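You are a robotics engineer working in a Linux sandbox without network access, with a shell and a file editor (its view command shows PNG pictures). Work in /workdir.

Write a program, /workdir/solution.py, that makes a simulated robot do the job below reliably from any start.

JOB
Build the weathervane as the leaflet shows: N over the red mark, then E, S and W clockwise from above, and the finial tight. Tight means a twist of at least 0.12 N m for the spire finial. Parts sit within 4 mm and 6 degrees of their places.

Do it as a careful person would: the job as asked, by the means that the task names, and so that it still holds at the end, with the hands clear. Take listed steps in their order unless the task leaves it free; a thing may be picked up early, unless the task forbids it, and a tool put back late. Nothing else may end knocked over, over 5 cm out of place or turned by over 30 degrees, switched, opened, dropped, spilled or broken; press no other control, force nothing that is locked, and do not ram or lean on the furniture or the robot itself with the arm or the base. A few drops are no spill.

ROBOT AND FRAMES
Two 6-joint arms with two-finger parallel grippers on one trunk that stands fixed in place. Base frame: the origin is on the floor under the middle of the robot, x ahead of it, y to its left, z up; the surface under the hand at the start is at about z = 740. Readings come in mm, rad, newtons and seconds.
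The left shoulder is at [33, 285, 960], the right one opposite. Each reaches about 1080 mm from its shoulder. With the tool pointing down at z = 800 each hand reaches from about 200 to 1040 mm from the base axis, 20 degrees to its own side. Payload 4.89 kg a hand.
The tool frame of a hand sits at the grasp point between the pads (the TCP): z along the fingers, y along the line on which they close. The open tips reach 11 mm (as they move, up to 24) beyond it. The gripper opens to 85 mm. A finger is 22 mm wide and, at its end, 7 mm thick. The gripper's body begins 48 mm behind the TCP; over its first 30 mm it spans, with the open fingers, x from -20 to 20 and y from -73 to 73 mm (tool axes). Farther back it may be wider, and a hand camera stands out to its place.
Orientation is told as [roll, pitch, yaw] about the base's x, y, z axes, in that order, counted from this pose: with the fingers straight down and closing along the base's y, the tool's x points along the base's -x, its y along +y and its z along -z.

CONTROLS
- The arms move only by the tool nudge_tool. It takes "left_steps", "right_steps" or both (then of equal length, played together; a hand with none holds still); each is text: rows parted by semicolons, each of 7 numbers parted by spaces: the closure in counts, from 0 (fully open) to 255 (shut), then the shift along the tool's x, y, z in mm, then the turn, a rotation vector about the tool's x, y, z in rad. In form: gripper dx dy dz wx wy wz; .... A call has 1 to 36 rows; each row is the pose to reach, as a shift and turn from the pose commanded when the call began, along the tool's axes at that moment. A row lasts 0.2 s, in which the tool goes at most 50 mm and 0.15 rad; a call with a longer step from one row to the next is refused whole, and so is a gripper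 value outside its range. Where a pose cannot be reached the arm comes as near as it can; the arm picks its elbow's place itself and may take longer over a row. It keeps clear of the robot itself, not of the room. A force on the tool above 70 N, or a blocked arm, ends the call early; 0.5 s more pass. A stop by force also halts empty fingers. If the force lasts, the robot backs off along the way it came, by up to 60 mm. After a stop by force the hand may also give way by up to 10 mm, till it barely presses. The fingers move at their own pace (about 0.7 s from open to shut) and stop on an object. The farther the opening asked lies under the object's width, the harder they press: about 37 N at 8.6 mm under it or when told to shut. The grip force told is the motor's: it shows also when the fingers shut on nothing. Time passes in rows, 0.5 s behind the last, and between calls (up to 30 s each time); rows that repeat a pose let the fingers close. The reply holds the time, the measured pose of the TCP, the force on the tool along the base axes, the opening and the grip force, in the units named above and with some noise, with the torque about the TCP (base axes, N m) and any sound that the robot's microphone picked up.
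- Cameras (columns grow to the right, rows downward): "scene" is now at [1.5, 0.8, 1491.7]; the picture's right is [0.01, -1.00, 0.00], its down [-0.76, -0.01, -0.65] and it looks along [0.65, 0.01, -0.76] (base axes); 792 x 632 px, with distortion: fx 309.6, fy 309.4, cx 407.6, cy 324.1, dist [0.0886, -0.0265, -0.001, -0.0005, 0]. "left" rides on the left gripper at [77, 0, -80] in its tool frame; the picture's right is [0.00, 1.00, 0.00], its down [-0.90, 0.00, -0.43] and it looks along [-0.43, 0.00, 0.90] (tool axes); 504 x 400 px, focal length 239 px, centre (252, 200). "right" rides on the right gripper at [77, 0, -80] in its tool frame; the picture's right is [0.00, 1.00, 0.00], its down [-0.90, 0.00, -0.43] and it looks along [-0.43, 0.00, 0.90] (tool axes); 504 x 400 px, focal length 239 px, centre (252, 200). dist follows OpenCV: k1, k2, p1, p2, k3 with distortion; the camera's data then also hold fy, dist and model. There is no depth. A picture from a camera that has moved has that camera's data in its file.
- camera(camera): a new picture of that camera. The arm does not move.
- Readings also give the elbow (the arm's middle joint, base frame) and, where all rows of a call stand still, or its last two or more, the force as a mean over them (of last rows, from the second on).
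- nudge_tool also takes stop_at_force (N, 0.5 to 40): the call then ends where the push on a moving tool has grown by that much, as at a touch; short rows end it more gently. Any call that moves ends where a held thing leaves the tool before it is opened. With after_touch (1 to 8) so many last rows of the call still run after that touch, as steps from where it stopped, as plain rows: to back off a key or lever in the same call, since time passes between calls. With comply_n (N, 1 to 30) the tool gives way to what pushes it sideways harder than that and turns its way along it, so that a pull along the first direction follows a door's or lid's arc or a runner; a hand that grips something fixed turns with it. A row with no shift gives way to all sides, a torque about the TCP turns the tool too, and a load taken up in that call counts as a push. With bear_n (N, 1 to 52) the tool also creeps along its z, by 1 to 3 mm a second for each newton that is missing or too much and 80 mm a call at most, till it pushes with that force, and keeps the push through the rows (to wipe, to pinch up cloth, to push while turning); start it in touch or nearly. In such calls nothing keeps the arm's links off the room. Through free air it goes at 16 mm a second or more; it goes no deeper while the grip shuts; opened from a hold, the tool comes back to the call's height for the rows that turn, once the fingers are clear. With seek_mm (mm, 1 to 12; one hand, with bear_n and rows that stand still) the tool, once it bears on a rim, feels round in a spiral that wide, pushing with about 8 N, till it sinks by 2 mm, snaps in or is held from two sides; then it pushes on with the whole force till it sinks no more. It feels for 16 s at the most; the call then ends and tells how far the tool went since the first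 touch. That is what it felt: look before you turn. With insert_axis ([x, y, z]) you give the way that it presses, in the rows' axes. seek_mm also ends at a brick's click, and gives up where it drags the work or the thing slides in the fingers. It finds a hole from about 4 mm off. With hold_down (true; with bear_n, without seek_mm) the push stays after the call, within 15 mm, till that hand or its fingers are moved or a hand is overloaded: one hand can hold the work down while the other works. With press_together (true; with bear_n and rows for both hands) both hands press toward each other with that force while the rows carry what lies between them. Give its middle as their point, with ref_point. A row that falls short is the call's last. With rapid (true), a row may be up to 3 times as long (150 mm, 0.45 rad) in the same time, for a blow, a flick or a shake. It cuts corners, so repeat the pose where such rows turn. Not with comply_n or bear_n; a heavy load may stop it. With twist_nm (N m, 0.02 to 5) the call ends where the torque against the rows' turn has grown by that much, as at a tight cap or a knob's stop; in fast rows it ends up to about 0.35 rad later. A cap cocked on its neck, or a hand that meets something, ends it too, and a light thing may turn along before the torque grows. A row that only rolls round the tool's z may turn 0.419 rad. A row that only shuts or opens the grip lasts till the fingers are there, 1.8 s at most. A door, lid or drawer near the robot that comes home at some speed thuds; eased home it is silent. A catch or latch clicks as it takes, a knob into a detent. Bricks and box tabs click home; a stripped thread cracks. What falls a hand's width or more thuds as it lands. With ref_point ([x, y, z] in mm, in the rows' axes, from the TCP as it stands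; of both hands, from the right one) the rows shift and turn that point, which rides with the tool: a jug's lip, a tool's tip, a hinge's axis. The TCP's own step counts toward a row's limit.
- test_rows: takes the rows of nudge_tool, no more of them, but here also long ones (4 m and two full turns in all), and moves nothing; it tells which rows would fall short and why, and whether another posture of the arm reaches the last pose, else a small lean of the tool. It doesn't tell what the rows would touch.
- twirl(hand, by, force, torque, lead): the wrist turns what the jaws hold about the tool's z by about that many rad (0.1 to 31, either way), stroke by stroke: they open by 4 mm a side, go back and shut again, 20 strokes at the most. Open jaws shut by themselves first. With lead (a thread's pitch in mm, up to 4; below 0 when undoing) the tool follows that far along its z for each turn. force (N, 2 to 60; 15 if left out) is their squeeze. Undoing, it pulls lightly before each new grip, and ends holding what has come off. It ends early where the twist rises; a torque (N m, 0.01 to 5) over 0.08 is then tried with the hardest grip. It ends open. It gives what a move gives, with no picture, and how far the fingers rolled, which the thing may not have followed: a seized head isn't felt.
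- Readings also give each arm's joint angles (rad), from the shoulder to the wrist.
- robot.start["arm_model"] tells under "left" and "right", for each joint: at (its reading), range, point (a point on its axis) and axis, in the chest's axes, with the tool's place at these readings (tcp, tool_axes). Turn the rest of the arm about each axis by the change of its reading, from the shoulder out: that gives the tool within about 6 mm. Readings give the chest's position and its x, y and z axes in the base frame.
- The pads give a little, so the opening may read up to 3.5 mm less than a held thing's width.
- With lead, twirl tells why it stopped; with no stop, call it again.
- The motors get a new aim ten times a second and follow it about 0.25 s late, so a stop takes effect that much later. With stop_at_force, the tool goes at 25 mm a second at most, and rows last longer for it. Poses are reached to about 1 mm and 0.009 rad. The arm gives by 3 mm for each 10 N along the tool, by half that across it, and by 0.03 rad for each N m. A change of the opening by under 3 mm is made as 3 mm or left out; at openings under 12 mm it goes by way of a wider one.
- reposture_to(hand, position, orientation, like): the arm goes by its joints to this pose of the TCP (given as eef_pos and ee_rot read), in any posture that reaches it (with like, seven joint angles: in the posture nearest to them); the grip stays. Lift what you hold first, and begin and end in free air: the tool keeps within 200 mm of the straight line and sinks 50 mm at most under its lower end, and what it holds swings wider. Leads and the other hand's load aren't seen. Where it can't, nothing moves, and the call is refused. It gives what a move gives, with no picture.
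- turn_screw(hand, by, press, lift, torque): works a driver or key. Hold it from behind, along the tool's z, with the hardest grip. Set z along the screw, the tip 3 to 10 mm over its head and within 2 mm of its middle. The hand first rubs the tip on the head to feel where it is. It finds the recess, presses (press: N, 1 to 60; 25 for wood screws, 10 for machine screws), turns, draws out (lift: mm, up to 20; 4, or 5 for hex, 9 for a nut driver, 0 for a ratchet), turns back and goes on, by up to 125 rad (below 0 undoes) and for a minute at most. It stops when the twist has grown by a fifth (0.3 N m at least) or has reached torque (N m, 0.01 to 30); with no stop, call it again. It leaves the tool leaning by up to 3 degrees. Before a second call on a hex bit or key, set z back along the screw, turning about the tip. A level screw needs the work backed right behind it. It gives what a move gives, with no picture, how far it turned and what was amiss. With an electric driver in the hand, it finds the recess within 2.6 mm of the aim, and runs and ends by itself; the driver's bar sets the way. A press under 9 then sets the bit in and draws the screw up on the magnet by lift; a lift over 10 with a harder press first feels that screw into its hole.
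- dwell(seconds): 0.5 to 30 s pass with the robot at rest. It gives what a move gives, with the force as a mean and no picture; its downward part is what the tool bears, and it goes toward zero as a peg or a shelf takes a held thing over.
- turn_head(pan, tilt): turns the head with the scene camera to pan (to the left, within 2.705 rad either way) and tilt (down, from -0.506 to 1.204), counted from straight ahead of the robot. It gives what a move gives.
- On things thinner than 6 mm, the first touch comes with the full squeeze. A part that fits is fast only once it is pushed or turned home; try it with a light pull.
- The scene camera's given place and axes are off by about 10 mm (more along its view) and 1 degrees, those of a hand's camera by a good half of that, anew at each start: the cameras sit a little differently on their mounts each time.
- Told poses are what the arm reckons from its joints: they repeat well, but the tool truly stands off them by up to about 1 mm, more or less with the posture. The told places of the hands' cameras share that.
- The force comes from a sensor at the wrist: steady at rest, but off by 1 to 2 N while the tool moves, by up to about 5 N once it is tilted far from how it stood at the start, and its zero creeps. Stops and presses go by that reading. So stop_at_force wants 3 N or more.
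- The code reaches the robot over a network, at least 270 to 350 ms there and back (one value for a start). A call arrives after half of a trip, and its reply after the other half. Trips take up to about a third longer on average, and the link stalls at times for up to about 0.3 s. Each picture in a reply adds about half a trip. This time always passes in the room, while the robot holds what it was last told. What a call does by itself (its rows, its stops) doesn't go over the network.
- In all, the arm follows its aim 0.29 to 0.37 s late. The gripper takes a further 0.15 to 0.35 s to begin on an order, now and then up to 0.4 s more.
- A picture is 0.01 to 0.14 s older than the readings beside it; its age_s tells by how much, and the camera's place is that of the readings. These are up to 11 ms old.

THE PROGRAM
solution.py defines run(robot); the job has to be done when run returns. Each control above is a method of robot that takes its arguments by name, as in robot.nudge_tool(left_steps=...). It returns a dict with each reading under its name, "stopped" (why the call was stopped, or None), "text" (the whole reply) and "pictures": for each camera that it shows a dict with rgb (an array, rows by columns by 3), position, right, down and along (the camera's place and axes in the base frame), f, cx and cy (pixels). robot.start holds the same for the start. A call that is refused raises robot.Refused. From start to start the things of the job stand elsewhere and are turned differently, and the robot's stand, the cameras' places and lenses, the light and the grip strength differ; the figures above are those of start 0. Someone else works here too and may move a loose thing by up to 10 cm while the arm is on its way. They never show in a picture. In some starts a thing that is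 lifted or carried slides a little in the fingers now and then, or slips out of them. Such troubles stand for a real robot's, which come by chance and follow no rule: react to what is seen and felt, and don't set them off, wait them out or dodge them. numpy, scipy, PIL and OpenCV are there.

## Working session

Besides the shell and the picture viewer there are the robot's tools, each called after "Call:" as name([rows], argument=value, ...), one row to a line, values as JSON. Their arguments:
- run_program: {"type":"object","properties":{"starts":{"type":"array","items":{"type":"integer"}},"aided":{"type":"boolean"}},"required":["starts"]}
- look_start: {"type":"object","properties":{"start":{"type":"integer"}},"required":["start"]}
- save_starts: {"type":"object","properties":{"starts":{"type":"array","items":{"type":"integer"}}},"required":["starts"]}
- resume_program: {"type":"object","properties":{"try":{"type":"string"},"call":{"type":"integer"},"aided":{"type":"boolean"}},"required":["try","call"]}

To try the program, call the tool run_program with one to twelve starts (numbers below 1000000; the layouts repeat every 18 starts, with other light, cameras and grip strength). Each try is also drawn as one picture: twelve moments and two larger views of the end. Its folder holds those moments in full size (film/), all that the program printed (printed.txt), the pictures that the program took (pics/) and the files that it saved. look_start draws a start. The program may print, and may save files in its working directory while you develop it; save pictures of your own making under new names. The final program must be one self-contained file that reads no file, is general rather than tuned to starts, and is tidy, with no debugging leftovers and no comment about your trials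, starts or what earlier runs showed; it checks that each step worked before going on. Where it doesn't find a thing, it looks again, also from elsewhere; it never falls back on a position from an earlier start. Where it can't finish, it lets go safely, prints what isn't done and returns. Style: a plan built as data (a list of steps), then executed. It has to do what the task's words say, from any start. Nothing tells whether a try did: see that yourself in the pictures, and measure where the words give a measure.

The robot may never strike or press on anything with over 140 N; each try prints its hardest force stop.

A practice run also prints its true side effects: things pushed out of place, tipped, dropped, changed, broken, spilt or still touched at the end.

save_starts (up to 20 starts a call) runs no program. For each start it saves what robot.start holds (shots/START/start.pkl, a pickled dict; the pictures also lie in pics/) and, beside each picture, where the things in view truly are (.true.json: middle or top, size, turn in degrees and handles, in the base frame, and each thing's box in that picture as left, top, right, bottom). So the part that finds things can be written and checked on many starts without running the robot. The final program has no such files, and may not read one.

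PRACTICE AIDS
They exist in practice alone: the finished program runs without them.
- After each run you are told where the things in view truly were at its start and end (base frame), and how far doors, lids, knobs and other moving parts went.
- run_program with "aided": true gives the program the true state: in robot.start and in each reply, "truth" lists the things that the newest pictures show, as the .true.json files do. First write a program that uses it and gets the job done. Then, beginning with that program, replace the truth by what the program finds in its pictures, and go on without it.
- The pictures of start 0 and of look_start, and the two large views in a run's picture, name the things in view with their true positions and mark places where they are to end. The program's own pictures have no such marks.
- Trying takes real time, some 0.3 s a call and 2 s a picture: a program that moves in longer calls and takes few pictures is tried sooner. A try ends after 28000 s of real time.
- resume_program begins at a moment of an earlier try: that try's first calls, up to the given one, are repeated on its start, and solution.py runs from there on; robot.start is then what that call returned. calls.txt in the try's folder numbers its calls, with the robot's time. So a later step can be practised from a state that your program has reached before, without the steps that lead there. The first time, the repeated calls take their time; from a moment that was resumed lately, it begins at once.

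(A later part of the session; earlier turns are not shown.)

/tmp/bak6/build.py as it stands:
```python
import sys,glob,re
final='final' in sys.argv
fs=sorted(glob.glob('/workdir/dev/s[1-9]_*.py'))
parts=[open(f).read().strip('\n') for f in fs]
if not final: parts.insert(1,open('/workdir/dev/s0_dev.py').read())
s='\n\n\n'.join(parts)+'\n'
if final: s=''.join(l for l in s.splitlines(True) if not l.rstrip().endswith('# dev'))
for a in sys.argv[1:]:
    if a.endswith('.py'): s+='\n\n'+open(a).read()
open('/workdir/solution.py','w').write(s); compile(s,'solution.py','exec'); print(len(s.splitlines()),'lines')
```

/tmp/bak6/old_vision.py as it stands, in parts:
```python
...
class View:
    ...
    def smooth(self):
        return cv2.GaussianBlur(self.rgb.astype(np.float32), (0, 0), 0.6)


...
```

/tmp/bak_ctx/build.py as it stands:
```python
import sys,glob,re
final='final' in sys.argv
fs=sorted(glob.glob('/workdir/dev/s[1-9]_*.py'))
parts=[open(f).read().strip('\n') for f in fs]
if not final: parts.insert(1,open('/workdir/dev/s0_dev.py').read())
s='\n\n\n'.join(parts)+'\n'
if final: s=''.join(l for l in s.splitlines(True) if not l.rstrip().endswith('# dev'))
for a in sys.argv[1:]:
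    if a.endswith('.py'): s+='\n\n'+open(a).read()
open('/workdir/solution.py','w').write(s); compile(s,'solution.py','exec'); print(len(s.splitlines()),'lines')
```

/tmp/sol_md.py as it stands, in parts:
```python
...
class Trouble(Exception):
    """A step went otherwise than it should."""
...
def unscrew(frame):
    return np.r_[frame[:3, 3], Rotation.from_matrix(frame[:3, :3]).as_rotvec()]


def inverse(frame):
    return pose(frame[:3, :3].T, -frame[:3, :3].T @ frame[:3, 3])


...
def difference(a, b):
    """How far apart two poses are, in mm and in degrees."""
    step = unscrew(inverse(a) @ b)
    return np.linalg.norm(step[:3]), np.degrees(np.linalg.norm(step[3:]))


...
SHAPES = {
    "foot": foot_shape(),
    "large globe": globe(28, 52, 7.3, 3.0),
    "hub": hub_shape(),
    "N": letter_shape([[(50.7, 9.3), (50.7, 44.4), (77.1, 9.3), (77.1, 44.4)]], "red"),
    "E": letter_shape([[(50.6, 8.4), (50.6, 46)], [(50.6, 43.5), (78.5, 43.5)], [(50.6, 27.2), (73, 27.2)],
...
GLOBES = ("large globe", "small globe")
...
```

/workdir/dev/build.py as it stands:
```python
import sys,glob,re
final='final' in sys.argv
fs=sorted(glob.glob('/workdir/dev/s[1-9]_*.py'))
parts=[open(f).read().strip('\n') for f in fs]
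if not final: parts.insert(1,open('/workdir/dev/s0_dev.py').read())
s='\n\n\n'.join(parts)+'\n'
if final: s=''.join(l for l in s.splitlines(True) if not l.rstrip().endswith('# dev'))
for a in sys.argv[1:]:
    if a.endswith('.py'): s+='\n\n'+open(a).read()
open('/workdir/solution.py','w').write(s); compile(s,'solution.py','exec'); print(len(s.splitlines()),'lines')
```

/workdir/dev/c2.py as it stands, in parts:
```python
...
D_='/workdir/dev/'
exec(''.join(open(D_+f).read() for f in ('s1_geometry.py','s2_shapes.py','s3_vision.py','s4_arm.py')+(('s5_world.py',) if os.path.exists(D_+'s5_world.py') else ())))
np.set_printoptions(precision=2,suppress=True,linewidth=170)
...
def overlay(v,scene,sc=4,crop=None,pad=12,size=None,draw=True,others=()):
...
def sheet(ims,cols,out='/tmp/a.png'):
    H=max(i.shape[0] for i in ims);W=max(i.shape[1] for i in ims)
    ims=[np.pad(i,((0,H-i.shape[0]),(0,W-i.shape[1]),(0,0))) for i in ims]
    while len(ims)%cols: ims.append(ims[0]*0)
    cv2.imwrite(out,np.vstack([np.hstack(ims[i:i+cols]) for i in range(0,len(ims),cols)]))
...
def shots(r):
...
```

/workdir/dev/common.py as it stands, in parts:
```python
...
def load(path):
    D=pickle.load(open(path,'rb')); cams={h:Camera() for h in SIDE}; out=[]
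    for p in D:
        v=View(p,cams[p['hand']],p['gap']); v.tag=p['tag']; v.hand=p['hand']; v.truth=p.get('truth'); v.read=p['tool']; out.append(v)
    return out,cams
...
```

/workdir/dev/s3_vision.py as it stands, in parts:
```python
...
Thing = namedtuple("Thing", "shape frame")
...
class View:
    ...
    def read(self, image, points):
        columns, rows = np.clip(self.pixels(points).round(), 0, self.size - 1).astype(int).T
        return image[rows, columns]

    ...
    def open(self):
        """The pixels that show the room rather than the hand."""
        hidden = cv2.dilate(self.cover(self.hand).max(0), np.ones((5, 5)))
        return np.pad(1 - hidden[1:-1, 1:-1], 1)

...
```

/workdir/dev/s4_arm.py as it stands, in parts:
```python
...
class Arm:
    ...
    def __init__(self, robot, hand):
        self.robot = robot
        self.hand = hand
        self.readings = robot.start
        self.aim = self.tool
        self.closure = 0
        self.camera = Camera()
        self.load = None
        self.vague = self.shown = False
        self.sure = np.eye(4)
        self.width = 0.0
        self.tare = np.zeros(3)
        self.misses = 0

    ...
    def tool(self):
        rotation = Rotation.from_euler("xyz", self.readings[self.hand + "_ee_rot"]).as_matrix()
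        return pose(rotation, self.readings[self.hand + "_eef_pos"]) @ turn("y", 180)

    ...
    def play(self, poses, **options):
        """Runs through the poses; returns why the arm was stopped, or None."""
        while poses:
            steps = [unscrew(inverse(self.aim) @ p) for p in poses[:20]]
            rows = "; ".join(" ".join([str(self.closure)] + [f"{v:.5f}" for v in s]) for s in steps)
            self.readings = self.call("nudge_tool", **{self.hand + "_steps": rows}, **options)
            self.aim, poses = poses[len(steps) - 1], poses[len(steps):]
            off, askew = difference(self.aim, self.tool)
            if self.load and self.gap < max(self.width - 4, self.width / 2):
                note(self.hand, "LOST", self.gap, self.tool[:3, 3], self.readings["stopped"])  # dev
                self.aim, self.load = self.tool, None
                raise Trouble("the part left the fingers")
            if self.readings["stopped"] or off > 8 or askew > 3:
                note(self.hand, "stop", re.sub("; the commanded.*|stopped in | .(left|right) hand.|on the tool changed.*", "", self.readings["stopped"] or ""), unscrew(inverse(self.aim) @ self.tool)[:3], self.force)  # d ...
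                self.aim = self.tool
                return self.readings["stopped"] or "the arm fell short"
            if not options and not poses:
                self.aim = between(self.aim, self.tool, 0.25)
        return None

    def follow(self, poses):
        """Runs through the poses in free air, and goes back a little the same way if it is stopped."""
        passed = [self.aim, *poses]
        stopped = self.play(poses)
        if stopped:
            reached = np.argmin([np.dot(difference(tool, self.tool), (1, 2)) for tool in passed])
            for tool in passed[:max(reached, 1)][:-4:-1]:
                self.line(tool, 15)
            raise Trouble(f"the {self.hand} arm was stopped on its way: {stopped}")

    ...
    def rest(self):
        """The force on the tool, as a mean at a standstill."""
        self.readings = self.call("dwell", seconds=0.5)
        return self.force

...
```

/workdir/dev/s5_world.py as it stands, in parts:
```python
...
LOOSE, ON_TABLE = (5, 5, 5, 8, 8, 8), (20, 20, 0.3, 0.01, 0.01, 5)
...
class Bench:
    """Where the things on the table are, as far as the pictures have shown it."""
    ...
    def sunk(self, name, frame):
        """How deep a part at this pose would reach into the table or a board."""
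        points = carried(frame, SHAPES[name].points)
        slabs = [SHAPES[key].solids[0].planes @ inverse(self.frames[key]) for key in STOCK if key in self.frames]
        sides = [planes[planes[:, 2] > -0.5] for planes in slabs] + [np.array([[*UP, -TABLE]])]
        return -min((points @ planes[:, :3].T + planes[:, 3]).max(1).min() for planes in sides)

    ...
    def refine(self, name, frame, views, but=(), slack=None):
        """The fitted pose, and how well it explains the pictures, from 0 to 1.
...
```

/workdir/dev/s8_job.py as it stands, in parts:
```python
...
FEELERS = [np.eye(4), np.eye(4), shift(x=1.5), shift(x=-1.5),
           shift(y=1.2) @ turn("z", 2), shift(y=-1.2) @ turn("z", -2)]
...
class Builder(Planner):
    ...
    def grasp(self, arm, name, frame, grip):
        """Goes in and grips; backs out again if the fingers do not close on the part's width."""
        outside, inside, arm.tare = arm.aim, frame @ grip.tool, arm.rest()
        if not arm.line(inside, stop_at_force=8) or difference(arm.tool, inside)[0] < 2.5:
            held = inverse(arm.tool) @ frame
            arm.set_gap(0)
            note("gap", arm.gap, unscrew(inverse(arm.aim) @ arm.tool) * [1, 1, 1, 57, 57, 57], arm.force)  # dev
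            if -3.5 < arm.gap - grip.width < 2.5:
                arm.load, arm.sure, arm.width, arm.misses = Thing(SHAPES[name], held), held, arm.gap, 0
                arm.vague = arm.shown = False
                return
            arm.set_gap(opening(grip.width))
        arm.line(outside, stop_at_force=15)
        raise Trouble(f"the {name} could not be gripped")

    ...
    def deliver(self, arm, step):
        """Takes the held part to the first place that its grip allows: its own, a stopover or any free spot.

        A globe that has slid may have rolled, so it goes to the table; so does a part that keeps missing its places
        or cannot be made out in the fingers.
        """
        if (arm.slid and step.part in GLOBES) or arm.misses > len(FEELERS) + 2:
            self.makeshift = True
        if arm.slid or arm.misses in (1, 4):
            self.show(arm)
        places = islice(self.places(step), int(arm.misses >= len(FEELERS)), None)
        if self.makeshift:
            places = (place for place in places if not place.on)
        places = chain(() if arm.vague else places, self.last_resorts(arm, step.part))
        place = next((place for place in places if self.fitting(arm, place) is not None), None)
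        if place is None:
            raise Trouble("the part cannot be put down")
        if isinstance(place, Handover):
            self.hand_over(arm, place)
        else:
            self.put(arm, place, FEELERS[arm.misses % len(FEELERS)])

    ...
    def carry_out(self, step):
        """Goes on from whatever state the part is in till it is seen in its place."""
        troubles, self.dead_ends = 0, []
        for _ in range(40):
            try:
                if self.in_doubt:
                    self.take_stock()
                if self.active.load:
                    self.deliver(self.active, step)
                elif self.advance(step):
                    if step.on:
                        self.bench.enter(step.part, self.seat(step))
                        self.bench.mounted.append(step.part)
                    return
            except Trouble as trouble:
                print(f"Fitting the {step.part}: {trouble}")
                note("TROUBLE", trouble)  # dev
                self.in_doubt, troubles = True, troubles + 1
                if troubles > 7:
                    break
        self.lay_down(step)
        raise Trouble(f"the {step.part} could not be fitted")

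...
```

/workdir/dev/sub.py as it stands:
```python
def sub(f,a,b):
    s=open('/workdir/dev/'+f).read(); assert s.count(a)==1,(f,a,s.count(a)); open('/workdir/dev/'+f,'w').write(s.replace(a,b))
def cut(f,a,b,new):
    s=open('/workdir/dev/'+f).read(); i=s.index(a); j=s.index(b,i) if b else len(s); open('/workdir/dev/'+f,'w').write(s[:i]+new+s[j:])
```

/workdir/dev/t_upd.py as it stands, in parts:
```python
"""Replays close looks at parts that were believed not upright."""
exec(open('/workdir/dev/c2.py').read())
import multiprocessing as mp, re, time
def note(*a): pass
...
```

View /tmp/a.png

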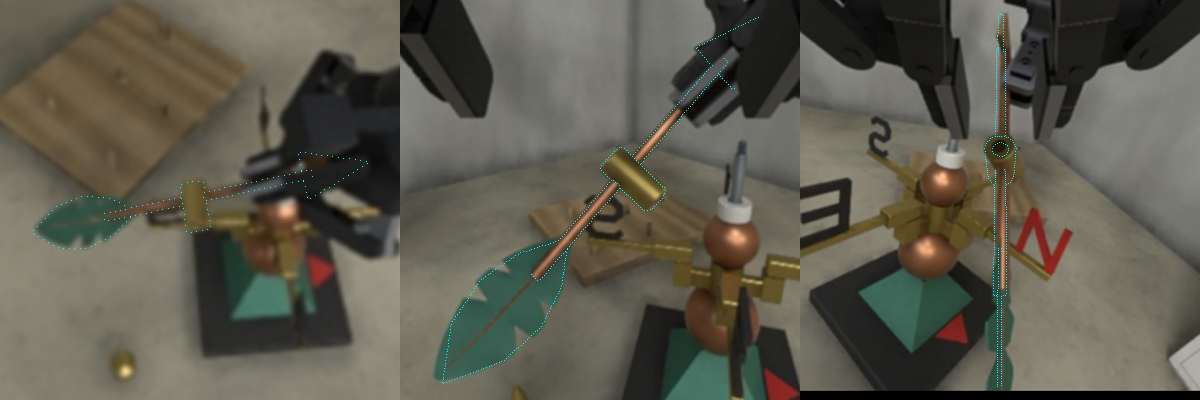

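```bash
cd /workdir/dev; mkdir -p bak11 && cp s*.py bak11/; python build.py final && cp ../solution.py final_v6.py; awk 'length>120' ../solution.py; python build.py
```

```text
2126 lines
2187 lines
```

Call:
run_program(starts=[203,204,205,206,207,208,209,210,211,212,213,214])

```text
start 203: the program ran to its end; ended at 1223 s after 445 calls; force stops 0; side effects: none; picture: runs/053_start203/film.png
truly, at the start (base frame, mm): weathervane foot middle [469.0, 27.0, 850.0], turned 13.0 degrees; large globe middle [802.0, 355.0, 766.0], turned 96.0 degrees; compass hub middle [750.0, 62.0, 753.0], turned 136.0 degrees; small globe middle [640.0, 63.0, 758.0], turned -95.0 degrees; nylon bearing ring middle [605.0, 308.0, 774.0], turned -88.0 degrees; wind arrow middle [689.0, 322.0, 793.0], turned -88.0 degrees; north arm middle [636.0, -362.0, 789.0], turned -79.0 degrees; east arm middle [465.0, -267.0, 789.0], turned -79.0 degrees; south arm middle [489.0, -390.0, 789.0], turned -79.0 degrees; west arm middle [613.0, -240.0, 789.0], turned -79.0 degrees; spire finial middle [665.0, -14.0, 762.0], turned 160.0 degrees; letter board middle [550.0, -310.0, 758.0], turned -79.0 degrees; globe board middle [595.0, 300.0, 766.0], turned -88.0 degrees; weathervane leaflet middle [900.0, -260.0, 873.0], turned -102.0 degrees
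truly, at the end (base frame, mm): weathervane foot middle [469.0, 27.0, 850.0], turned 13.0 degrees; large globe middle [469.0, 28.0, 816.0], turned -30.0 degrees; compass hub middle [469.0, 27.0, 855.0], turned 101.0 degrees; small globe middle [470.0, 27.0, 886.0], turned -36.0 degrees; nylon bearing ring middle [470.0, 27.0, 910.0], turned -112.0 degrees; wind arrow middle [464.0, 26.0, 937.0], turned 14.0 degrees; north arm middle [537.0, 41.0, 876.0], turned 11.0 degrees; east arm middle [483.0, -40.0, 876.0], turned -79.0 degrees; south arm middle [401.0, 14.0, 876.0], turned -169.0 degrees; west arm middle [456.0, 96.0, 876.0], turned 101.0 degrees; spire finial middle [469.0, 27.0, 972.0], turned 160.0 degrees
Fitting the E: the part left the fingers
The weathervane is built and its finial is tight.

start 204: the program ran to its end; ended at 1093 s after 407 calls; force stops 0; side effects: none; picture: runs/053_start204/film.png
truly, at the start (base frame, mm): weathervane foot middle [829.0, -1.0, 850.0], turned -110.0 degrees; large globe middle [890.0, 277.0, 767.0], turned -123.0 degrees; compass hub middle [577.0, 34.0, 753.0], turned -128.0 degrees; small globe middle [749.0, 167.0, 776.0], turned -175.0 degrees; nylon bearing ring middle [722.0, 231.0, 774.0], turned -93.0 degrees; wind arrow middle [808.0, 237.0, 793.0], turned -93.0 degrees; north arm middle [735.0, -301.0, 789.0], turned -80.0 degrees; east arm middle [566.0, -203.0, 789.0], turned -80.0 degrees; south arm middle [587.0, -326.0, 789.0], turned -80.0 degrees; west arm middle [714.0, -179.0, 789.0], turned -80.0 degrees; spire finial middle [487.0, 82.0, 762.0], turned 12.0 degrees; letter board middle [650.0, -247.0, 758.0], turned -80.0 degrees; globe board middle [712.0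, 224.0, 766.0], turned -93.0 degrees; weathervane leaflet middle [947.0, -422.0, 873.0], turned -90.0 degrees
truly, at the end (base frame, mm): weathervane foot middle [829.0, -2.0, 850.0], turned -110.0 degrees; large globe middle [829.0, -2.0, 816.0], turned -107.0 degrees; compass hub middle [829.0, -2.0, 855.0], turned -110.0 degrees; small globe middle [830.0, -2.0, 886.0], turned 101.0 degrees; nylon bearing ring middle [829.0, -2.0, 910.0], turned -122.0 degrees; wind arrow middle [831.0, 3.0, 937.0], turned -110.0 degrees; north arm middle [806.0, -67.0, 876.0], turned -110.0 degrees; east arm middle [765.0, 22.0, 876.0], turned 160.0 degrees; south arm middle [853.0, 64.0, 876.0], turned 70.0 degrees; west arm middle [896.0, -26.0, 876.0], turned -20.0 degrees; spire finial middle [829.0, -2.0, 972.0], turned 19.0 degrees
Fitting the E: the part left the fingers
The weathervane is built and its finial is tight.

start 205: the program ran to its end; ended at 1600 s after 619 calls; force stops 0; side effects: none; picture: runs/053_start205/film.png
truly, at the start (base frame, mm): weathervane foot middle [846.0, -99.0, 850.0], turned 173.0 degrees; large globe middle [640.0, -103.0, 766.0], turned 54.0 degrees; compass hub middle [732.0, 89.0, 753.0], turned 129.0 degrees; small globe middle [956.0, 74.0, 758.0], turned 87.0 degrees; nylon bearing ring middle [887.0, 193.0, 774.0], turned -73.0 degrees; wind arrow middle [965.0, 228.0, 793.0], turned -73.0 degrees; north arm middle [764.0, -499.0, 789.0], turned -118.0 degrees; east arm middle [690.0, -318.0, 789.0], turned -118.0 degrees; south arm middle [631.0, -429.0, 789.0], turned -118.0 degrees; west arm middle [822.0, -390.0, 789.0], turned -118.0 degrees; spire finial middle [638.0, 130.0, 762.0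], turned 101.0 degrees; letter board middle [729.0, -405.0, 758.0], turned -118.0 degrees; globe board middle [879.0, 183.0, 766.0], turned -73.0 degrees; weathervane leaflet middle [1036.0, -435.0, 873.0], turned -85.0 degrees
truly, at the end (base frame, mm): weathervane foot middle [846.0, -99.0, 850.0], turned 173.0 degrees; large globe middle [847.0, -98.0, 816.0], turned 38.0 degrees; compass hub middle [847.0, -99.0, 855.0], turned 83.0 degrees; small globe middle [847.0, -98.0, 886.0], turned 105.0 degrees; nylon bearing ring middle [846.0, -98.0, 910.0], turned -67.0 degrees; wind arrow middle [852.0, -99.0, 937.0], turned 172.0 degrees; north arm middle [778.0, -90.0, 876.0], turned 173.0 degrees; east arm middle [855.0, -31.0, 876.0], turned 83.0 degrees; west arm middle [838.0, -169.0, 876.0], turned -97.0 degrees; spire finial middle [846.0, -99.0, 972.0], turned 70.0 degrees
Fitting the arrow: the arrow is not where it was
Fitting the arrow: the arrow is not where it was
Fitting the arrow: the arrow has moved
Fitting the arrow: the part left the fingers
Fitting the arrow: the arrow has moved
The weathervane is built and its finial is tight.

start 206: the program ran to its end; ended at 1107 s after 413 calls; force stops 0; side effects: none; picture: runs/053_start206/film.png
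truly, at the start (base frame, mm): weathervane foot middle [689.0, -16.0, 850.0], turned 85.0 degrees; large globe middle [478.0, -58.0, 766.0], turned -111.0 degrees; compass hub middle [671.0, 429.0, 765.0], turned 137.0 degrees; small globe middle [689.0, 182.0, 758.0], turned -51.0 degrees; nylon bearing ring middle [670.0, 317.0, 774.0], turned -97.0 degrees; wind arrow middle [755.0, 317.0, 793.0], turned -97.0 degrees; north arm middle [698.0, -360.0, 789.0], turned -89.0 degrees; east arm middle [545.0, -238.0, 789.0], turned -89.0 degrees; south arm middle [548.0, -364.0, 789.0], turned -89.0 degrees; west arm middle [695.0, -236.0, 789.0], turned -89.0 degrees; spire finial middle [538.0, 79.0, 762.0], turned -46.0 degrees; letter board middle [621.0, -295.0, 758.0], turned -89.0 degrees; globe board middle [659.0, 311.0, 766.0], turned -97.0 degrees; weathervane leaflet middle [894.0, -353.0, 873.0], turned -86.0 degrees
truly, at the end (base frame, mm): weathervane foot middle [689.0, -16.0, 850.0], turned 85.0 degrees; large globe middle [689.0, -16.0, 816.0], turned -125.0 degrees; compass hub middle [689.0, -16.0, 855.0], turned 85.0 degrees; small globe middle [689.0, -16.0, 886.0], turned 1.0 degrees; nylon bearing ring middle [689.0, -16.0, 910.0], turned -131.0 degrees; wind arrow middle [689.0, -21.0, 937.0], turned 85.0 degrees; north arm middle [695.0, 53.0, 876.0], turned 85.0 degrees; east arm middle [758.0, -21.0, 876.0], turned -5.0 degrees; south arm middle [684.0, -85.0, 876.0], turned -95.0 degrees; west arm middle [619.0, -10.0, 876.0], turned 175.0 degrees; spire finial middle [689.0, -16.0, 972.0], turned -47.0 degrees
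The weathervane is built and its finial is tight.

start 207: the program ran to its end; ended at 1010 s after 371 calls; force stops 0; side effects: none; picture: runs/053_start207/film.png
truly, at the start (base frame, mm): weathervane foot middle [536.0, -70.0, 850.0], turned 172.0 degrees; large globe middle [619.0, 354.0, 784.0], turned 142.0 degrees; compass hub middle [553.0, 164.0, 753.0], turned -97.0 degrees; small globe middle [917.0, 248.0, 758.0], turned 100.0 degrees; nylon bearing ring middle [740.0, 275.0, 774.0], turned -90.0 degrees; wind arrow middle [825.0, 286.0, 793.0], turned -90.0 degrees; north arm middle [832.0, -327.0, 789.0], turned -91.0 degrees; east arm middle [685.0, -197.0, 789.0], turned -91.0 degrees; south arm middle [682.0, -323.0, 789.0], turned -91.0 degrees; west arm middle [835.0, -203.0, 789.0], turned -91.0 degrees; spire finial middle [612.0, -444.0, 762.0], turned 87.0 degrees; globe board middle [730.0, 268.0, 766.0], turned -90.0 degrees; letter board middle [759.0, -258.0, 758.0], turned -91.0 degrees; weathervane leaflet middle [1011.0, -281.0, 873.0], turned -93.0 degrees
truly, at the end (base frame, mm): weathervane foot middle [536.0, -70.0, 850.0], turned 172.0 degrees; large globe middle [536.0, -70.0, 816.0], turned 113.0 degrees; compass hub middle [536.0, -70.0, 855.0], turned -98.0 degrees; small globe middle [536.0, -70.0, 886.0], turned 41.0 degrees; nylon bearing ring middle [536.0, -70.0, 910.0], turned -109.0 degrees; wind arrow middle [541.0, -71.0, 937.0], turned 172.0 degrees; north arm middle [467.0, -61.0, 876.0], turned 172.0 degrees; east arm middle [545.0, -2.0, 876.0], turned 82.0 degrees; south arm middle [604.0, -79.0, 876.0], turned -8.0 degrees; west arm middle [527.0, -140.0, 876.0], turned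 -98.0 degrees; spire finial middle [536.0, -70.0, 972.0], turned 144.0 degrees
The weathervane is built and its finial is tight.

start 208: the program ran to its end; ended at 1082 s after 402 calls; force stops 0; side effects: none; picture: runs/053_start208/film.png
truly, at the start (base frame, mm): weathervane foot middle [754.0, 2.0, 850.0], turned 97.0 degrees; large globe middle [582.0, 68.0, 766.0], turned 174.0 degrees; compass hub middle [818.0, 185.0, 753.0], turned -106.0 degrees; small globe middle [492.0, -38.0, 758.0], turned -48.0 degrees; nylon bearing ring middle [659.0, 240.0, 774.0], turned -93.0 degrees; wind arrow middle [745.0, 246.0, 793.0], turned -93.0 degrees; north arm middle [609.0, -288.0, 789.0], turned -66.0 degrees; east arm middle [420.0, -235.0, 789.0], turned -66.0 degrees; south arm middle [472.0, -349.0, 789.0], turned -66.0 degrees; west arm middle [558.0, -175.0, 789.0], turned -66.0 degrees; spire finial middle [621.0, -57.0, 762.0], turned -34.0 degrees; letter board middle [513.0, -257.0, 758.0], turned -66.0 degrees; globe board middle [649.0, 233.0, 766.0], turned -93.0 degrees
truly, at the end (base frame, mm): weathervane foot middle [754.0, 2.0, 850.0], turned 97.0 degrees; large globe middle [754.0, 2.0, 816.0], turned 148.0 degrees; compass hub middle [754.0, 2.0, 855.0], turned -173.0 degrees; small globe middle [754.0, 2.0, 886.0], turned -22.0 degrees; nylon bearing ring middle [754.0, 2.0, 910.0], turned -109.0 degrees; wind arrow middle [754.0, -3.0, 937.0], turned 97.0 degrees; north arm middle [746.0, 71.0, 876.0], turned 97.0 degrees; east arm middle [822.0, 10.0, 876.0], turned 7.0 degrees; south arm middle [762.0, -67.0, 876.0], turned -83.0 degrees; west arm middle [684.0, -7.0, 876.0], turned -173.0 degrees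; spire finial middle [754.0, 2.0, 972.0], turned -84.0 degrees
The weathervane is built and its finial is tight.

start 209: the program ran to its end; ended at 1046 s after 393 calls; force stops 0; side effects: none; picture: runs/053_start209/film.png
truly, at the start (base frame, mm): weathervane foot middle [685.0, -17.0, 850.0], turned -162.0 degrees; large globe middle [749.0, 178.0, 784.0], turned -126.0 degrees; compass hub middle [741.0, 414.0, 762.0], turned -47.0 degrees; small globe middle [840.0, 341.0, 776.0], turned 34.0 degrees; nylon bearing ring middle [829.0, 266.0, 774.0], turned -100.0 degrees; wind arrow middle [915.0, 262.0, 793.0], turned -100.0 degrees; north arm middle [785.0, -375.0, 789.0], turned -91.0 degrees; east arm middle [638.0, -246.0, 789.0], turned -91.0 degrees; south arm middle [636.0, -371.0, 789.0], turned -91.0 degrees; west arm middle [788.0, -251.0, 789.0], turned -91.0 degrees; spire finial middle [915.0, 27.0, 762.0], turned 176.0 degrees; letter board middle [712.0, -306.0, 758.0], turned -91.0 degrees; globe board middle [818.0, 261.0, 766.0], turned -100.0 degrees
truly, at the end (base frame, mm): weathervane foot middle [685.0, -17.0, 850.0], turned -162.0 degrees; large globe middle [686.0, -17.0, 816.0], turned -142.0 degrees; compass hub middle [685.0, -17.0, 855.0], turned -162.0 degrees; small globe middle [686.0, -17.0, 886.0], turned 18.0 degrees; nylon bearing ring middle [685.0, -17.0, 910.0], turned -138.0 degrees; wind arrow middle [690.0, -15.0, 937.0], turned -162.0 degrees; north arm middle [619.0, -38.0, 876.0], turned -162.0 degrees; east arm middle [664.0, 49.0, 876.0], turned 108.0 degrees; south arm middle [751.0, 5.0, 876.0], turned 18.0 degrees; west arm middle [707.0, -84.0, 876.0], turned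 -72.0 degrees; spire finial middle [685.0, -17.0, 972.0], turned -161.0 degrees
The weathervane is built and its finial is tight.

start 210: the program ran to its end; ended at 1116 s after 415 calls; force stops 0; side effects: none; picture: runs/053_start210/film.png
truly, at the start (base frame, mm): weathervane foot middle [689.0, 57.0, 850.0], turned 8.0 degrees; large globe middle [441.0, -24.0, 766.0], turned -150.0 degrees; compass hub middle [415.0, 266.0, 753.0], turned -139.0 degrees; small globe middle [497.0, 486.0, 776.0], turned 45.0 degrees; nylon bearing ring middle [592.0, 402.0, 774.0], turned -96.0 degrees; wind arrow middle [677.0, 404.0, 793.0], turned -96.0 degrees; north arm middle [728.0, -261.0, 789.0], turned -80.0 degrees; east arm middle [559.0, -163.0, 789.0], turned -80.0 degrees; south arm middle [581.0, -287.0, 789.0], turned -80.0 degrees; west arm middle [707.0, -139.0, 789.0], turned -80.0 degrees; spire finial middle [571.0, 236.0, 762.0], turned -119.0 degrees; letter board middle [643.0, -208.0, 758.0], turned -80.0 degrees; globe board middle [581.0, 396.0, 766.0], turned -96.0 degrees; weathervane leaflet middle [912.0, -206.0, 873.0], turned -97.0 degrees
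truly, at the end (base frame, mm): weathervane foot middle [688.0, 57.0, 850.0], turned 8.0 degrees; large globe middle [689.0, 57.0, 816.0], turned -122.0 degrees; compass hub middle [689.0, 57.0, 855.0], turned -172.0 degrees; small globe middle [688.0, 56.0, 886.0], turned 35.0 degrees; nylon bearing ring middle [689.0, 57.0, 910.0], turned -118.0 degrees; wind arrow middle [683.0, 56.0, 937.0], turned 8.0 degrees; north arm middle [757.0, 66.0, 876.0], turned 8.0 degrees; east arm middle [698.0, -11.0, 876.0], turned -82.0 degrees; south arm middle [620.0, 47.0, 876.0], turned -172.0 degrees; west arm middle [679.0, 126.0, 876.0], turned 98.0 degrees; spire finial middle [688.0, 57.0, 972.0], turned -140.0 degrees
Fitting the hub: the hub is not where it was
The weathervane is built and its finial is tight.

start 211: the program ran to its end; ended at 1089 s after 384 calls; force stops 0; side effects: none; picture: runs/053_start211/film.png
truly, at the start (base frame, mm): weathervane foot middle [462.0, -49.0, 850.0], turned 2.0 degrees; large globe middle [783.0, -76.0, 766.0], turned 71.0 degrees; compass hub middle [743.0, 90.0, 767.0], turned -107.0 degrees; small globe middle [669.0, -17.0, 758.0], turned -88.0 degrees; nylon bearing ring middle [770.0, 211.0, 774.0], turned -106.0 degrees; wind arrow middle [855.0, 198.0, 793.0], turned -106.0 degrees; north arm middle [712.0, -450.0, 789.0], turned -93.0 degrees; east arm middle [568.0, -317.0, 789.0], turned -93.0 degrees; south arm middle [562.0, -442.0, 789.0], turned -93.0 degrees; west arm middle [718.0, -326.0, 789.0], turned -93.0 degrees; spire finial middle [578.0, -122.0, 762.0], turned -89.0 degrees; globe board middle [758.0, 207.0, 766.0], turned -106.0 degrees; letter board middle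 [640.0, -379.0, 758.0], turned -93.0 degrees
truly, at the end (base frame, mm): weathervane foot middle [463.0, -49.0, 850.0], turned 2.0 degrees; large globe middle [463.0, -49.0, 816.0], turned 71.0 degrees; compass hub middle [463.0, -49.0, 855.0], turned -178.0 degrees; small globe middle [463.0, -49.0, 886.0], turned -128.0 degrees; nylon bearing ring middle [463.0, -49.0, 910.0], turned -159.0 degrees; wind arrow middle [457.0, -49.0, 937.0], turned 2.0 degrees; north arm middle [532.0, -47.0, 876.0], turned 2.0 degrees; east arm middle [465.0, -118.0, 876.0], turned -88.0 degrees; south arm middle [393.0, -51.0, 876.0], turned -178.0 degrees; west arm middle [461.0, 21.0, 876.0], turned 92.0 degrees; spire finial middle [463.0, -49.0, 972.0], turned -123.0 degrees
The weathervane is built and its finial is tight.

start 212: the program ran to its end; ended at 1007 s after 370 calls; force stops 0; side effects: none; picture: runs/053_start212/film.png
truly, at the start (base frame, mm): weathervane foot middle [718.0, -81.0, 850.0], turned -75.0 degrees; large globe middle [571.0, -48.0, 766.0], turned 56.0 degrees; compass hub middle [569.0, 345.0, 765.0], turned 10.0 degrees; small globe middle [920.0, 180.0, 758.0], turned 157.0 degrees; nylon bearing ring middle [722.0, 278.0, 774.0], turned -71.0 degrees; wind arrow middle [798.0, 316.0, 793.0], turned -71.0 degrees; north arm middle [713.0, -367.0, 789.0], turned -56.0 degrees; east arm middle [518.0, -345.0, 789.0], turned -56.0 degrees; south arm middle [588.0, -450.0, 789.0], turned -56.0 degrees; west arm middle [644.0, -264.0, 789.0], turned -56.0 degrees; spire finial middle [665.0, 93.0, 762.0], turned -47.0 degrees; globe board middle [715.0, 268.0, 766.0], turned -71.0 degrees; letter board middle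 [613.0, -352.0, 758.0], turned -56.0 degrees
truly, at the end (base frame, mm): weathervane foot middle [718.0, -81.0, 850.0], turned -75.0 degrees; large globe middle [718.0, -81.0, 816.0], turned 43.0 degrees; compass hub middle [718.0, -81.0, 855.0], turned -167.0 degrees; small globe middle [718.0, -81.0, 886.0], turned 119.0 degrees; nylon bearing ring middle [718.0, -81.0, 910.0], turned -117.0 degrees; wind arrow middle [716.0, -76.0, 937.0], turned -75.0 degrees; north arm middle [734.0, -148.0, 876.0], turned -77.0 degrees; east arm middle [651.0, -97.0, 876.0], turned -167.0 degrees; south arm middle [702.0, -13.0, 876.0], turned 103.0 degrees; west arm middle [786.0, -65.0, 876.0], turned 13.0 degrees; spire finial middle [718.0, -81.0, 972.0], turned -9.0 degrees
The weathervane is built and its finial is tight.

start 213: the program ran to its end; ended at 1458 s after 640 calls; force stops 0; side effects: wv finial on the floor; picture: runs/053_start213/film.png
truly, at the start (base frame, mm): weathervane foot middle [655.0, 97.0, 850.0], turned 180.0 degrees; large globe middle [518.0, 42.0, 766.0], turned -14.0 degrees; compass hub middle [590.0, 350.0, 753.0], turned -118.0 degrees; small globe middle [751.0, -47.0, 758.0], turned -142.0 degrees; nylon bearing ring middle [772.0, 339.0, 774.0], turned -102.0 degrees; wind arrow middle [857.0, 331.0, 793.0], turned -102.0 degrees; north arm middle [775.0, -361.0, 789.0], turned -106.0 degrees; east arm middle [665.0, -199.0, 789.0], turned -106.0 degrees; south arm middle [631.0, -320.0, 789.0], turned -106.0 degrees; west arm middle [809.0, -242.0, 789.0], turned -106.0 degrees; spire finial middle [647.0, -41.0, 762.0], turned 56.0 degrees; globe board middle [760.0, 334.0, 766.0], turned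 -102.0 degrees; letter board middle [721.0, -276.0, 758.0], turned -106.0 degrees
truly, at the end (base frame, mm): weathervane foot middle [655.0, 97.0, 850.0], turned 180.0 degrees; large globe middle [655.0, 97.0, 816.0], turned -21.0 degrees; compass hub middle [655.0, 97.0, 855.0], turned -90.0 degrees; small globe middle [655.0, 97.0, 886.0], turned -137.0 degrees; nylon bearing ring middle [655.0, 97.0, 910.0], turned -116.0 degrees; wind arrow middle [660.0, 97.0, 937.0], turned 179.0 degrees; north arm middle [586.0, 98.0, 876.0], turned 180.0 degrees; east arm middle [656.0, 166.0, 876.0], turned 90.0 degrees; south arm middle [724.0, 97.0, 876.0], turned 0.0 degrees; west arm middle [654.0, 27.0, 876.0], turned -90.0 degrees
Fitting the finial: the part left the fingers
Fitting the finial: the finial was not found
Fitting the finial: the finial was not found
Fitting the finial: the finial is not where it was
Fitting the finial: the finial was not found
Fitting the finial: the finial was not found
Fitting the finial: the finial was not found
Fitting the finial: the finial was not found
Stopped because the finial could not be fitted. Not fitted: finial.

start 214: the program ran to its end; ended at 1141 s after 424 calls; force stops 0; side effects: none; picture: runs/053_start214/film.png
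truly, at the start (base frame, mm): weathervane foot middle [552.0, 130.0, 850.0], turned -44.0 degrees; large globe middle [961.0, 156.0, 766.0], turned -167.0 degrees; compass hub middle [689.0, 358.0, 771.0], turned -130.0 degrees; small globe middle [704.0, 82.0, 758.0], turned 80.0 degrees; nylon bearing ring middle [810.0, 387.0, 774.0], turned -84.0 degrees; wind arrow middle [893.0, 406.0, 793.0], turned -84.0 degrees; north arm middle [848.0, -198.0, 789.0], turned -87.0 degrees; east arm middle [693.0, -79.0, 789.0], turned -87.0 degrees; south arm middle [698.0, -205.0, 789.0], turned -87.0 degrees; west arm middle [843.0, -74.0, 789.0], turned -87.0 degrees; spire finial middle [684.0, -369.0, 762.0], turned 49.0 degrees; letter board middle [770.0, -134.0, 758.0], turned -87.0 degrees; globe board middle [801.0, 379.0, 766.0], turned -84.0 degrees
truly, at the end (base frame, mm): weathervane foot middle [552.0, 130.0, 850.0], turned -44.0 degrees; large globe middle [552.0, 130.0, 816.0], turned -179.0 degrees; compass hub middle [552.0, 130.0, 855.0], turned -44.0 degrees; small globe middle [552.0, 130.0, 886.0], turned -170.0 degrees; nylon bearing ring middle [552.0, 130.0, 910.0], turned -95.0 degrees; wind arrow middle [548.0, 133.0, 937.0], turned -43.0 degrees; north arm middle [602.0, 82.0, 876.0], turned -44.0 degrees; east arm middle [505.0, 80.0, 876.0], turned -134.0 degrees; south arm middle [502.0, 178.0, 876.0], turned 136.0 degrees; west arm middle [601.0, 181.0, 876.0], turned 46.0 degrees; spire finial middle [552.0, 130.0, 972.0], turned 73.0 degrees
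Fitting the N: the part left the fingers
Fitting the finial: the finial is not where it was
The weathervane is built and its finial is tight.
```

```bash
cd /workdir/dev; cp final_v5.py ../solution.py; n=$(grep -n "LOST" ../runs/053_start213/log.txt | head -1 | cut -d: -f1); sed -n "$((n-26)),$((n+3))p" ../runs/053_start213/log.txt | cut -c1-150 | sed 's/  */ /g'; echo; grep -E "TROUBLE|LOST|HANDOVER|put |move |MISS|shown|slid|find \[.arrow|update.*arrow|before" ../runs/053_start205/log.txt | awk -F'[][]' '$2>=85' | cut -c1-130 | sed 's/  */ /g'
```

```text
[78] spare 190.58
[78] lower False [-1.4 1.4 5. ] [ 0.6 -0.4 0.1]
[80] update 2 0.79 [0.5 1.6] ring@[655.1 97.7 904.4]
[82] update 2 0.71 [0.6 0.7] arrow@[856.1 325.4 771.6]
[82] move arrow left 20.64 [ 0. -0. 27.7] 17 slant 0
[83] before 0.75 [0.6 0.2]
[83] final [0.1 0.3] arrow@[856.1 325.3 771.7]
[83] gap 17.20 [-0.2 -0.2 0.1 0.1 0.2 -0.1] [0.3 0.2 0.3]
[83] weight arrow [ 0.1 -0.2 1.4]
[84] load 1 0.65 [ 0.1 -0.5 0.7 -0. 1.6 -0.1]
[84] held arrow@[856.2 324.3 817.4]
[84] put direct [0. 0.]
[85] load 1 0.72 [ 0.1 -0.5 0.8 -0. 2.9 -0. ]
[85] held arrow@[667.2 115.2 971.4]
[85] update 1 0.77 [0.1 0. ] foot@[654.9 97.8 740. ]
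[85] spare 200.22
[85] lower False [-3.1 1.7 4. ] [-0.1 -0.4 -1.2]
[87] update 2 0.54 [0.9 1.5] arrow@[654.5 98.2 915.3]
[87] other 0.53 [1.1 1. ] arrow@[654.7 99. 914.6]
[87] other 0.52 [ 43.9 179.5] arrow@[655.1 98.6 959.1]
[87] other 0.25 [25.4 72.6] arrow@[654.3 77.4 929.8]
[89] update 2 0.74 [1.2 0.8] finial@[647.5 -41. 741. ]
[89] move finial right 49.12 [-2.5 0. 27.6] 23 slant 20
[90] before 0.93 [0.9 0.4]
[90] final [0.2 1.3] finial@[647.3 -41. 740. ]
[90] gap 22.80 [ 0.3 0.5 0.4 -0. 0.1 -0.1] [ 1.1 1.1 -0.7]
[90] right LOST 14.80 [645.4 -43.1 813.3] None
[90] TROUBLE the part left the fingers
[96] check 0.85 foot@[654.9 97.8 740. ]
[96] check 0.56 leaflet@[1032.7 -133. 740.2]

[85] before 0.65 [1.4 2.2]
[86] put STOPOVER [560. 340. 796.2] 0 33 [0. 0.]
[89] update 2 0.00 [2.4 3.5] arrow@[559.6 341.3 794.3]
[91] update 2 0.03 [8.5 5.7] arrow@[561.9 342.8 788.5]
[91] TROUBLE the arrow is not where it was
[97] find ['arrow'] [0.5] ['arrow@[564.9 339.2 741.1]']
[99] update 2 0.70 [2.1 1.8] arrow@[565.5 339.7 739.1]
[99] move arrow left 48.51 [ 4.6 0. 30. ] 17 slant 30
[100] before 0.66 [1.2 1.8]
[103] shown arrow@[537.2 62.4 969.5]
[103] put direct [0. 0.]
[106] shown arrow@[539.2 61.7 965.6]
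[106] put STOPOVER [560. 340. 804.6] 0 38 [0. 0.]
[109] update 2 0.00 [5.3 5.5] arrow@[557.9 341.4 800. ]
[111] update 2 0.03 [3.8 3.8] arrow@[562.1 339.6 807.8]
[111] TROUBLE the arrow is not where it was
[117] find ['arrow'] [0.7] ['arrow@[557. 312.7 748.3]']
[119] update 2 0.66 [1.7 3.2] arrow@[557.7 313.2 749.7]
[119] move arrow left 45.70 [ 45. -20. 22.3] 6 slant 90
[120] before 0.00 [8. 2.2]
[120] TROUBLE the arrow has moved
[128] update 2 0.68 [0.3 0.1] arrow@[557.8 313.4 749.8]
[128] move arrow left 45.83 [ 51.6 -22.3 22.3] 6 slant 90
[129] before 0.74 [2.5 1.8]
[129] left LOST 0.00 [609.2 331.1 798.3] stopped in row 2 (left hand): the held thing left the tool; the commanded pose is now the
[129] TROUBLE the part left the fingers
[135] find ['arrow'] [0.7] ['arrow@[557.5 307.9 749.5]']
[137] update 2 0.66 [0.8 1.3] arrow@[558. 308.5 749.6]
[137] move arrow left 48.86 [ 45. -20. 22.3] 6 slant 90
[138] before 0.00 [7.8 2.2]
[138] TROUBLE the arrow has moved
[146] update 2 0.67 [0.4 0.2] arrow@[558.1 308.7 749.2]
[146] move arrow left 49.46 [ 51.6 -22.3 22.3] 6 slant 90
[147] before 0.74 [1.9 0.8]
[150] shown arrow@[490.3 83.6 974.1]
[151] HANDOVER [480.8 6.3 838. ] arrow@[480.8 6.3 838. ]
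[153] shown arrow@[479.9 6.5 837. ]
[154] put direct [0. 0.]
[157] update 2 0.57 [0.8 0.6] arrow@[846.7 -98.5 915.3]
[159] move finial right 38.67 [-0. 0. 25.2] 23 slant 0
[160] before 0.95 [0.4 0.5]
[161] put direct [0. 0.]
```

```bash
cd /workdir/dev; python - <<'E'
exec(open('/workdir/dev/c2.py').read())
S=shots('053_start213'); ims=[]
for i in range(90,102):
    v=S[i]; im=cv2.resize(np.ascontiguousarray(v.smooth[::-1,::-1,::-1].astype(np.uint8)),(320,254),interpolation=cv2.INTER_AREA)
    cv2.putText(im,'%d %s gap %.1f'%(i,v.p['hand'],v.p['gap']),(4,14),0,.45,(0,255,255),1); ims.append(im)
sheet(ims,4)
E
grep -E "finial|TROUBLE" ../runs/053_start213/log.txt | awk -F'[][]' '$2>=91' | cut -c1-110 | sed 's/  */ /g' | head -24; grep -n '"finial"' -A3 s2_shapes.py | head -8; grep -h LOST ../runs/0[345]*/log.txt | cut -c1-90 | sed 's/  */ /g; s/\[[0-9]*\] //; s/\[.*\]//' | sort -k3 -n | awk '{print $3,$4}' | uniq -c | tr '\n' ';'
```

```text
[96] find ['finial'] [0.1] []
[99] find ['finial'] [0.1] []
[107] find ['finial'] [0.1] []
[107] TROUBLE the finial was not found
[113] find ['finial'] [0.2] []
[116] find ['finial'] [0.2] []
[124] find ['finial'] [0.3] []
[124] TROUBLE the finial was not found
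[130] find ['finial'] [0.1] []
[133] find ['finial'] [0.2] []
[141] find ['finial'] [0.4] ['finial@[ 969.8 -371.1 745.6]']
[143] update 2 0.00 [0.2 0.7] finial@[ 969.7 -371.3 745.5]
[143] other 0.00 [32.5 98. ] finial@[ 961.1 -342.7 758.3]
[143] other 0.00 [27.6 89.9] finial@[ 975.1 -347.8 758.8]
[143] other 0.00 [ 36.4 162.8] finial@[ 960.3 -336.1 746. ]
[145] update 2 0.00 [2.1 0.7] finial@[ 969.3 -369.9 747.1]
[145] other 0.00 [ 32.2 128.6] finial@[ 971.5 -340.2 759.4]
[145] other 0.00 [ 31.6 109. ] finial@[ 966.6 -343.8 764.8]
[145] other 0.00 [ 30. 109.9] finial@[ 968.6 -347.2 766.7]
[145] TROUBLE the finial is not where it was
[151] find ['finial'] [0.1] []
[154] find ['finial'] [0.1] []
[162] find ['finial'] [0.1] []
[162] TROUBLE the finial was not found
210:    "finial": Shape([lathe([(11.4, 0), (11.4, 12.5), (4, 18)], "brass"),
211-                     lathe([(3.5, 18), (7.2, 24.5), (0.7, 44)], "brass")]),
212-    "globe board": board_shape(102.5, 125, [(-42, -76, post(4, (0, 20), "wood")),
213-                                            (66.5, -89, post(6, (0, 20), "wood")),
--
224:SELF_RIGHTING = ("ring", "finial")
225-ROUND = (*GLOBES, *SELF_RIGHTING)
226-FLAT = ("foot", "leaflet", "globe board", "letter board")
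     10 0.00 stopped;      1 8.50 stopped;      1 14.80 None;      1 26.80 stopped;      1 38.40 stopped;      1 44.50 stopped;      1 57.40 stopped;      1 62.00 stopped;
```

View /tmp/a.png

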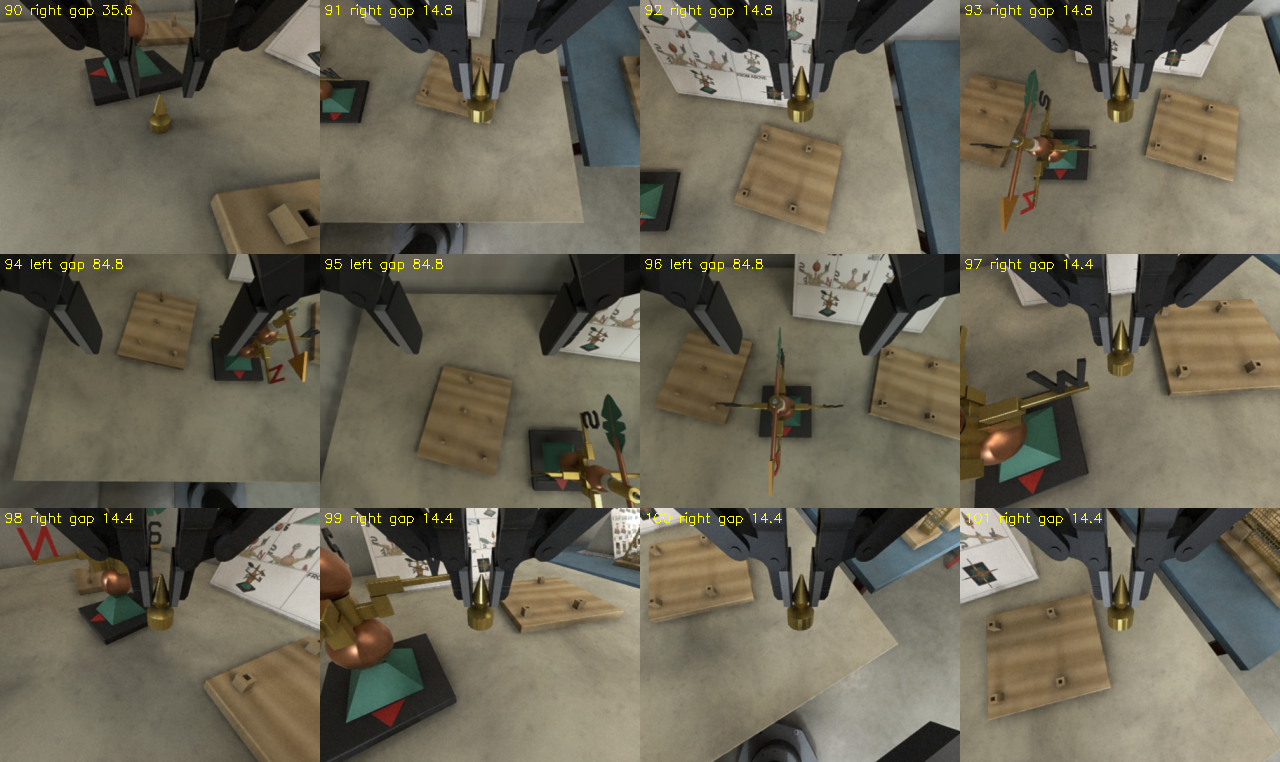

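```bash
cd /workdir/dev; python - <<'E'
exec(open('sub.py').read())
sub('s4_arm.py','''        self.vague = self.shown = False
''','''        self.vague = self.shown = self.narrowed = False
''')
sub('s4_arm.py','''            off, askew = difference(self.aim, self.tool)
            if self.load and self.gap < max(self.width - 4, self.width / 2):
                note(self.hand, "LOST", self.gap, self.tool[:3, 3], self.readings["stopped"])  # dev
                self.aim, self.load = self.tool, None
                raise Trouble("the part left the fingers")
            if self.readings["stopped"] or off > 8 or askew > 3:
                note(self.hand, "stop", re.sub("; the commanded.*|stopped in | .(left|right) hand.|on the tool changed.*", "", self.readings["stopped"] or ""), unscrew(inverse(self.aim) @ self.tool)[:3], self.force)  # dev
                self.aim = self.tool
                return self.readings["stopped"] or "the arm fell short"
''','''            stopped, (off, askew) = self.readings["stopped"], difference(self.aim, self.tool)
            if self.load and self.gap < max(self.width - 4, self.width / 2):
                note(self.hand, "LOST", self.gap, self.tool[:3, 3], stopped)  # dev
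                self.check_hold()
            if stopped or off > 8 or askew > 3:
                note(self.hand, "stop", re.sub("; the commanded.*|stopped in | .(left|right) hand.|on the tool changed.*", "", stopped or ""), unscrew(inverse(self.aim) @ self.tool)[:3], self.force)  # dev
                self.aim = self.tool
                return stopped or "the arm fell short"
''')
sub('s4_arm.py','''    def follow(self, poses):
''','''    def hold(self, load):
        """Takes note that the fingers have closed on this thing."""
        self.load, self.sure, self.width, self.misses = load, load.frame, self.gap, 0
        self.vague = self.shown = self.narrowed = False

    def check_hold(self):
        """Lets closing fingers come to rest. They are empty then, or have caught the part by a narrower place."""
        while self.gap < self.width - 0.5:
            self.width, self.narrowed = self.gap, True
            self.rest()
        note("hold", self.gap)  # dev
        if self.gap < 0.8:
            self.aim, self.load = self.tool, None
            raise Trouble("the part left the fingers")

    def follow(self, poses):
''')
sub('s8_job.py','''                arm.load, arm.sure, arm.width, arm.misses = Thing(SHAPES[name], held), held, arm.gap, 0
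                arm.vague = arm.shown = False
''','''                arm.hold(Thing(SHAPES[name], held))
''')
sub('s8_job.py','''        A globe that has slid may have rolled, so it goes to the table; so does a part that keeps missing its places
        or cannot be made out in the fingers.
        """
        if (arm.slid and step.part in GLOBES) or arm.misses > len(FEELERS) + 2:
''','''        A globe that has slid may have rolled, so it goes to the table; so does a part that hangs by a narrower place,
        keeps missing its places or cannot be made out in the fingers.
        """
        if (arm.slid and step.part in GLOBES) or arm.narrowed or arm.misses > len(FEELERS) + 2:
''')
sub('s8_job.py','if troubles > 7:','if troubles > 10:')
E
grep -E "^\[8[2-6]\]" ../runs/053_start205/log.txt | cut -c1-120 | sed 's/  */ /g'; sed -n '/^def support/,/^def /p' s3_vision.py | head -24; python - <<'E'
exec(open('/workdir/dev/c2.py').read())
S=shots('053_start205'); sh=SHAPES['arrow']; ims=[]
for i in (120,129):
    v=S[i]; b=Bench(); b.frames=dict(v.frames); f=b.frames['arrow']
    g,m=b.refine('arrow',f,[v],slack=LOOSE); print(m,b.sunk('arrow',g),b.sunk('arrow',f),unscrew(inverse(f)@g))
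    ims+= [overlay(v,[(sh,x)],.8,(52,0,452,400)) for x in (f,g)]
sheet(ims,4)
E
```

```text
[82] update 2 0.79 [0.4 1.9] ring@[845.8 -98.9 904.1]
[84] update 2 0.71 [0.9 1.1] arrow@[560.3 340.4 739.4]
[84] move arrow left 45.51 [ 4.6 0. 30. ] 17 slant 30
[85] before 0.65 [1.4 2.2]
[85] final [0.1 0. ] arrow@[560.1 340.1 740. ]
[85] gap 17.20 [ 0.3 0.1 0.1 -0.2 0.1 0. ] [ 1.2 -0.1 -0.6]
[85] weight arrow [-0.2 0.4 1.4]
[86] load 1 0.45 [-0.2 0. -0.4 -0. -3.3 0.1]
[86] held arrow@[561.9 340.2 786.4]
[86] put STOPOVER [560. 340. 796.2] 0 33 [0. 0.]
def support(thing, views, others, least=0.05):
    """The share of the thing's visible skin that shows its paint; less if under the least share is in view."""
    points, paints = carried(thing.frame, thing.shape.skin[0]), thing.shape.skin[2]
    seen = total = 0.0
    for view in views:
        weights = exposure(thing, view, others)
        seen += weights @ view.read(np.moveaxis(view.paints, 0, 2), points)[np.arange(len(points)), paints]
        total += weights.sum()
    return seen / max(total, least * len(points))


def scores(shape, frames, clues):
0.0 11.417275975127268 -0.4751885354597789 [ 2.25  7.67  0.21 -0.    0.   -0.04]
0.7358288372051958 1.0969085564460102 -0.5379170835083187 [-0.35  2.45 -0.03  0.03  0.   -0.  ]
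```

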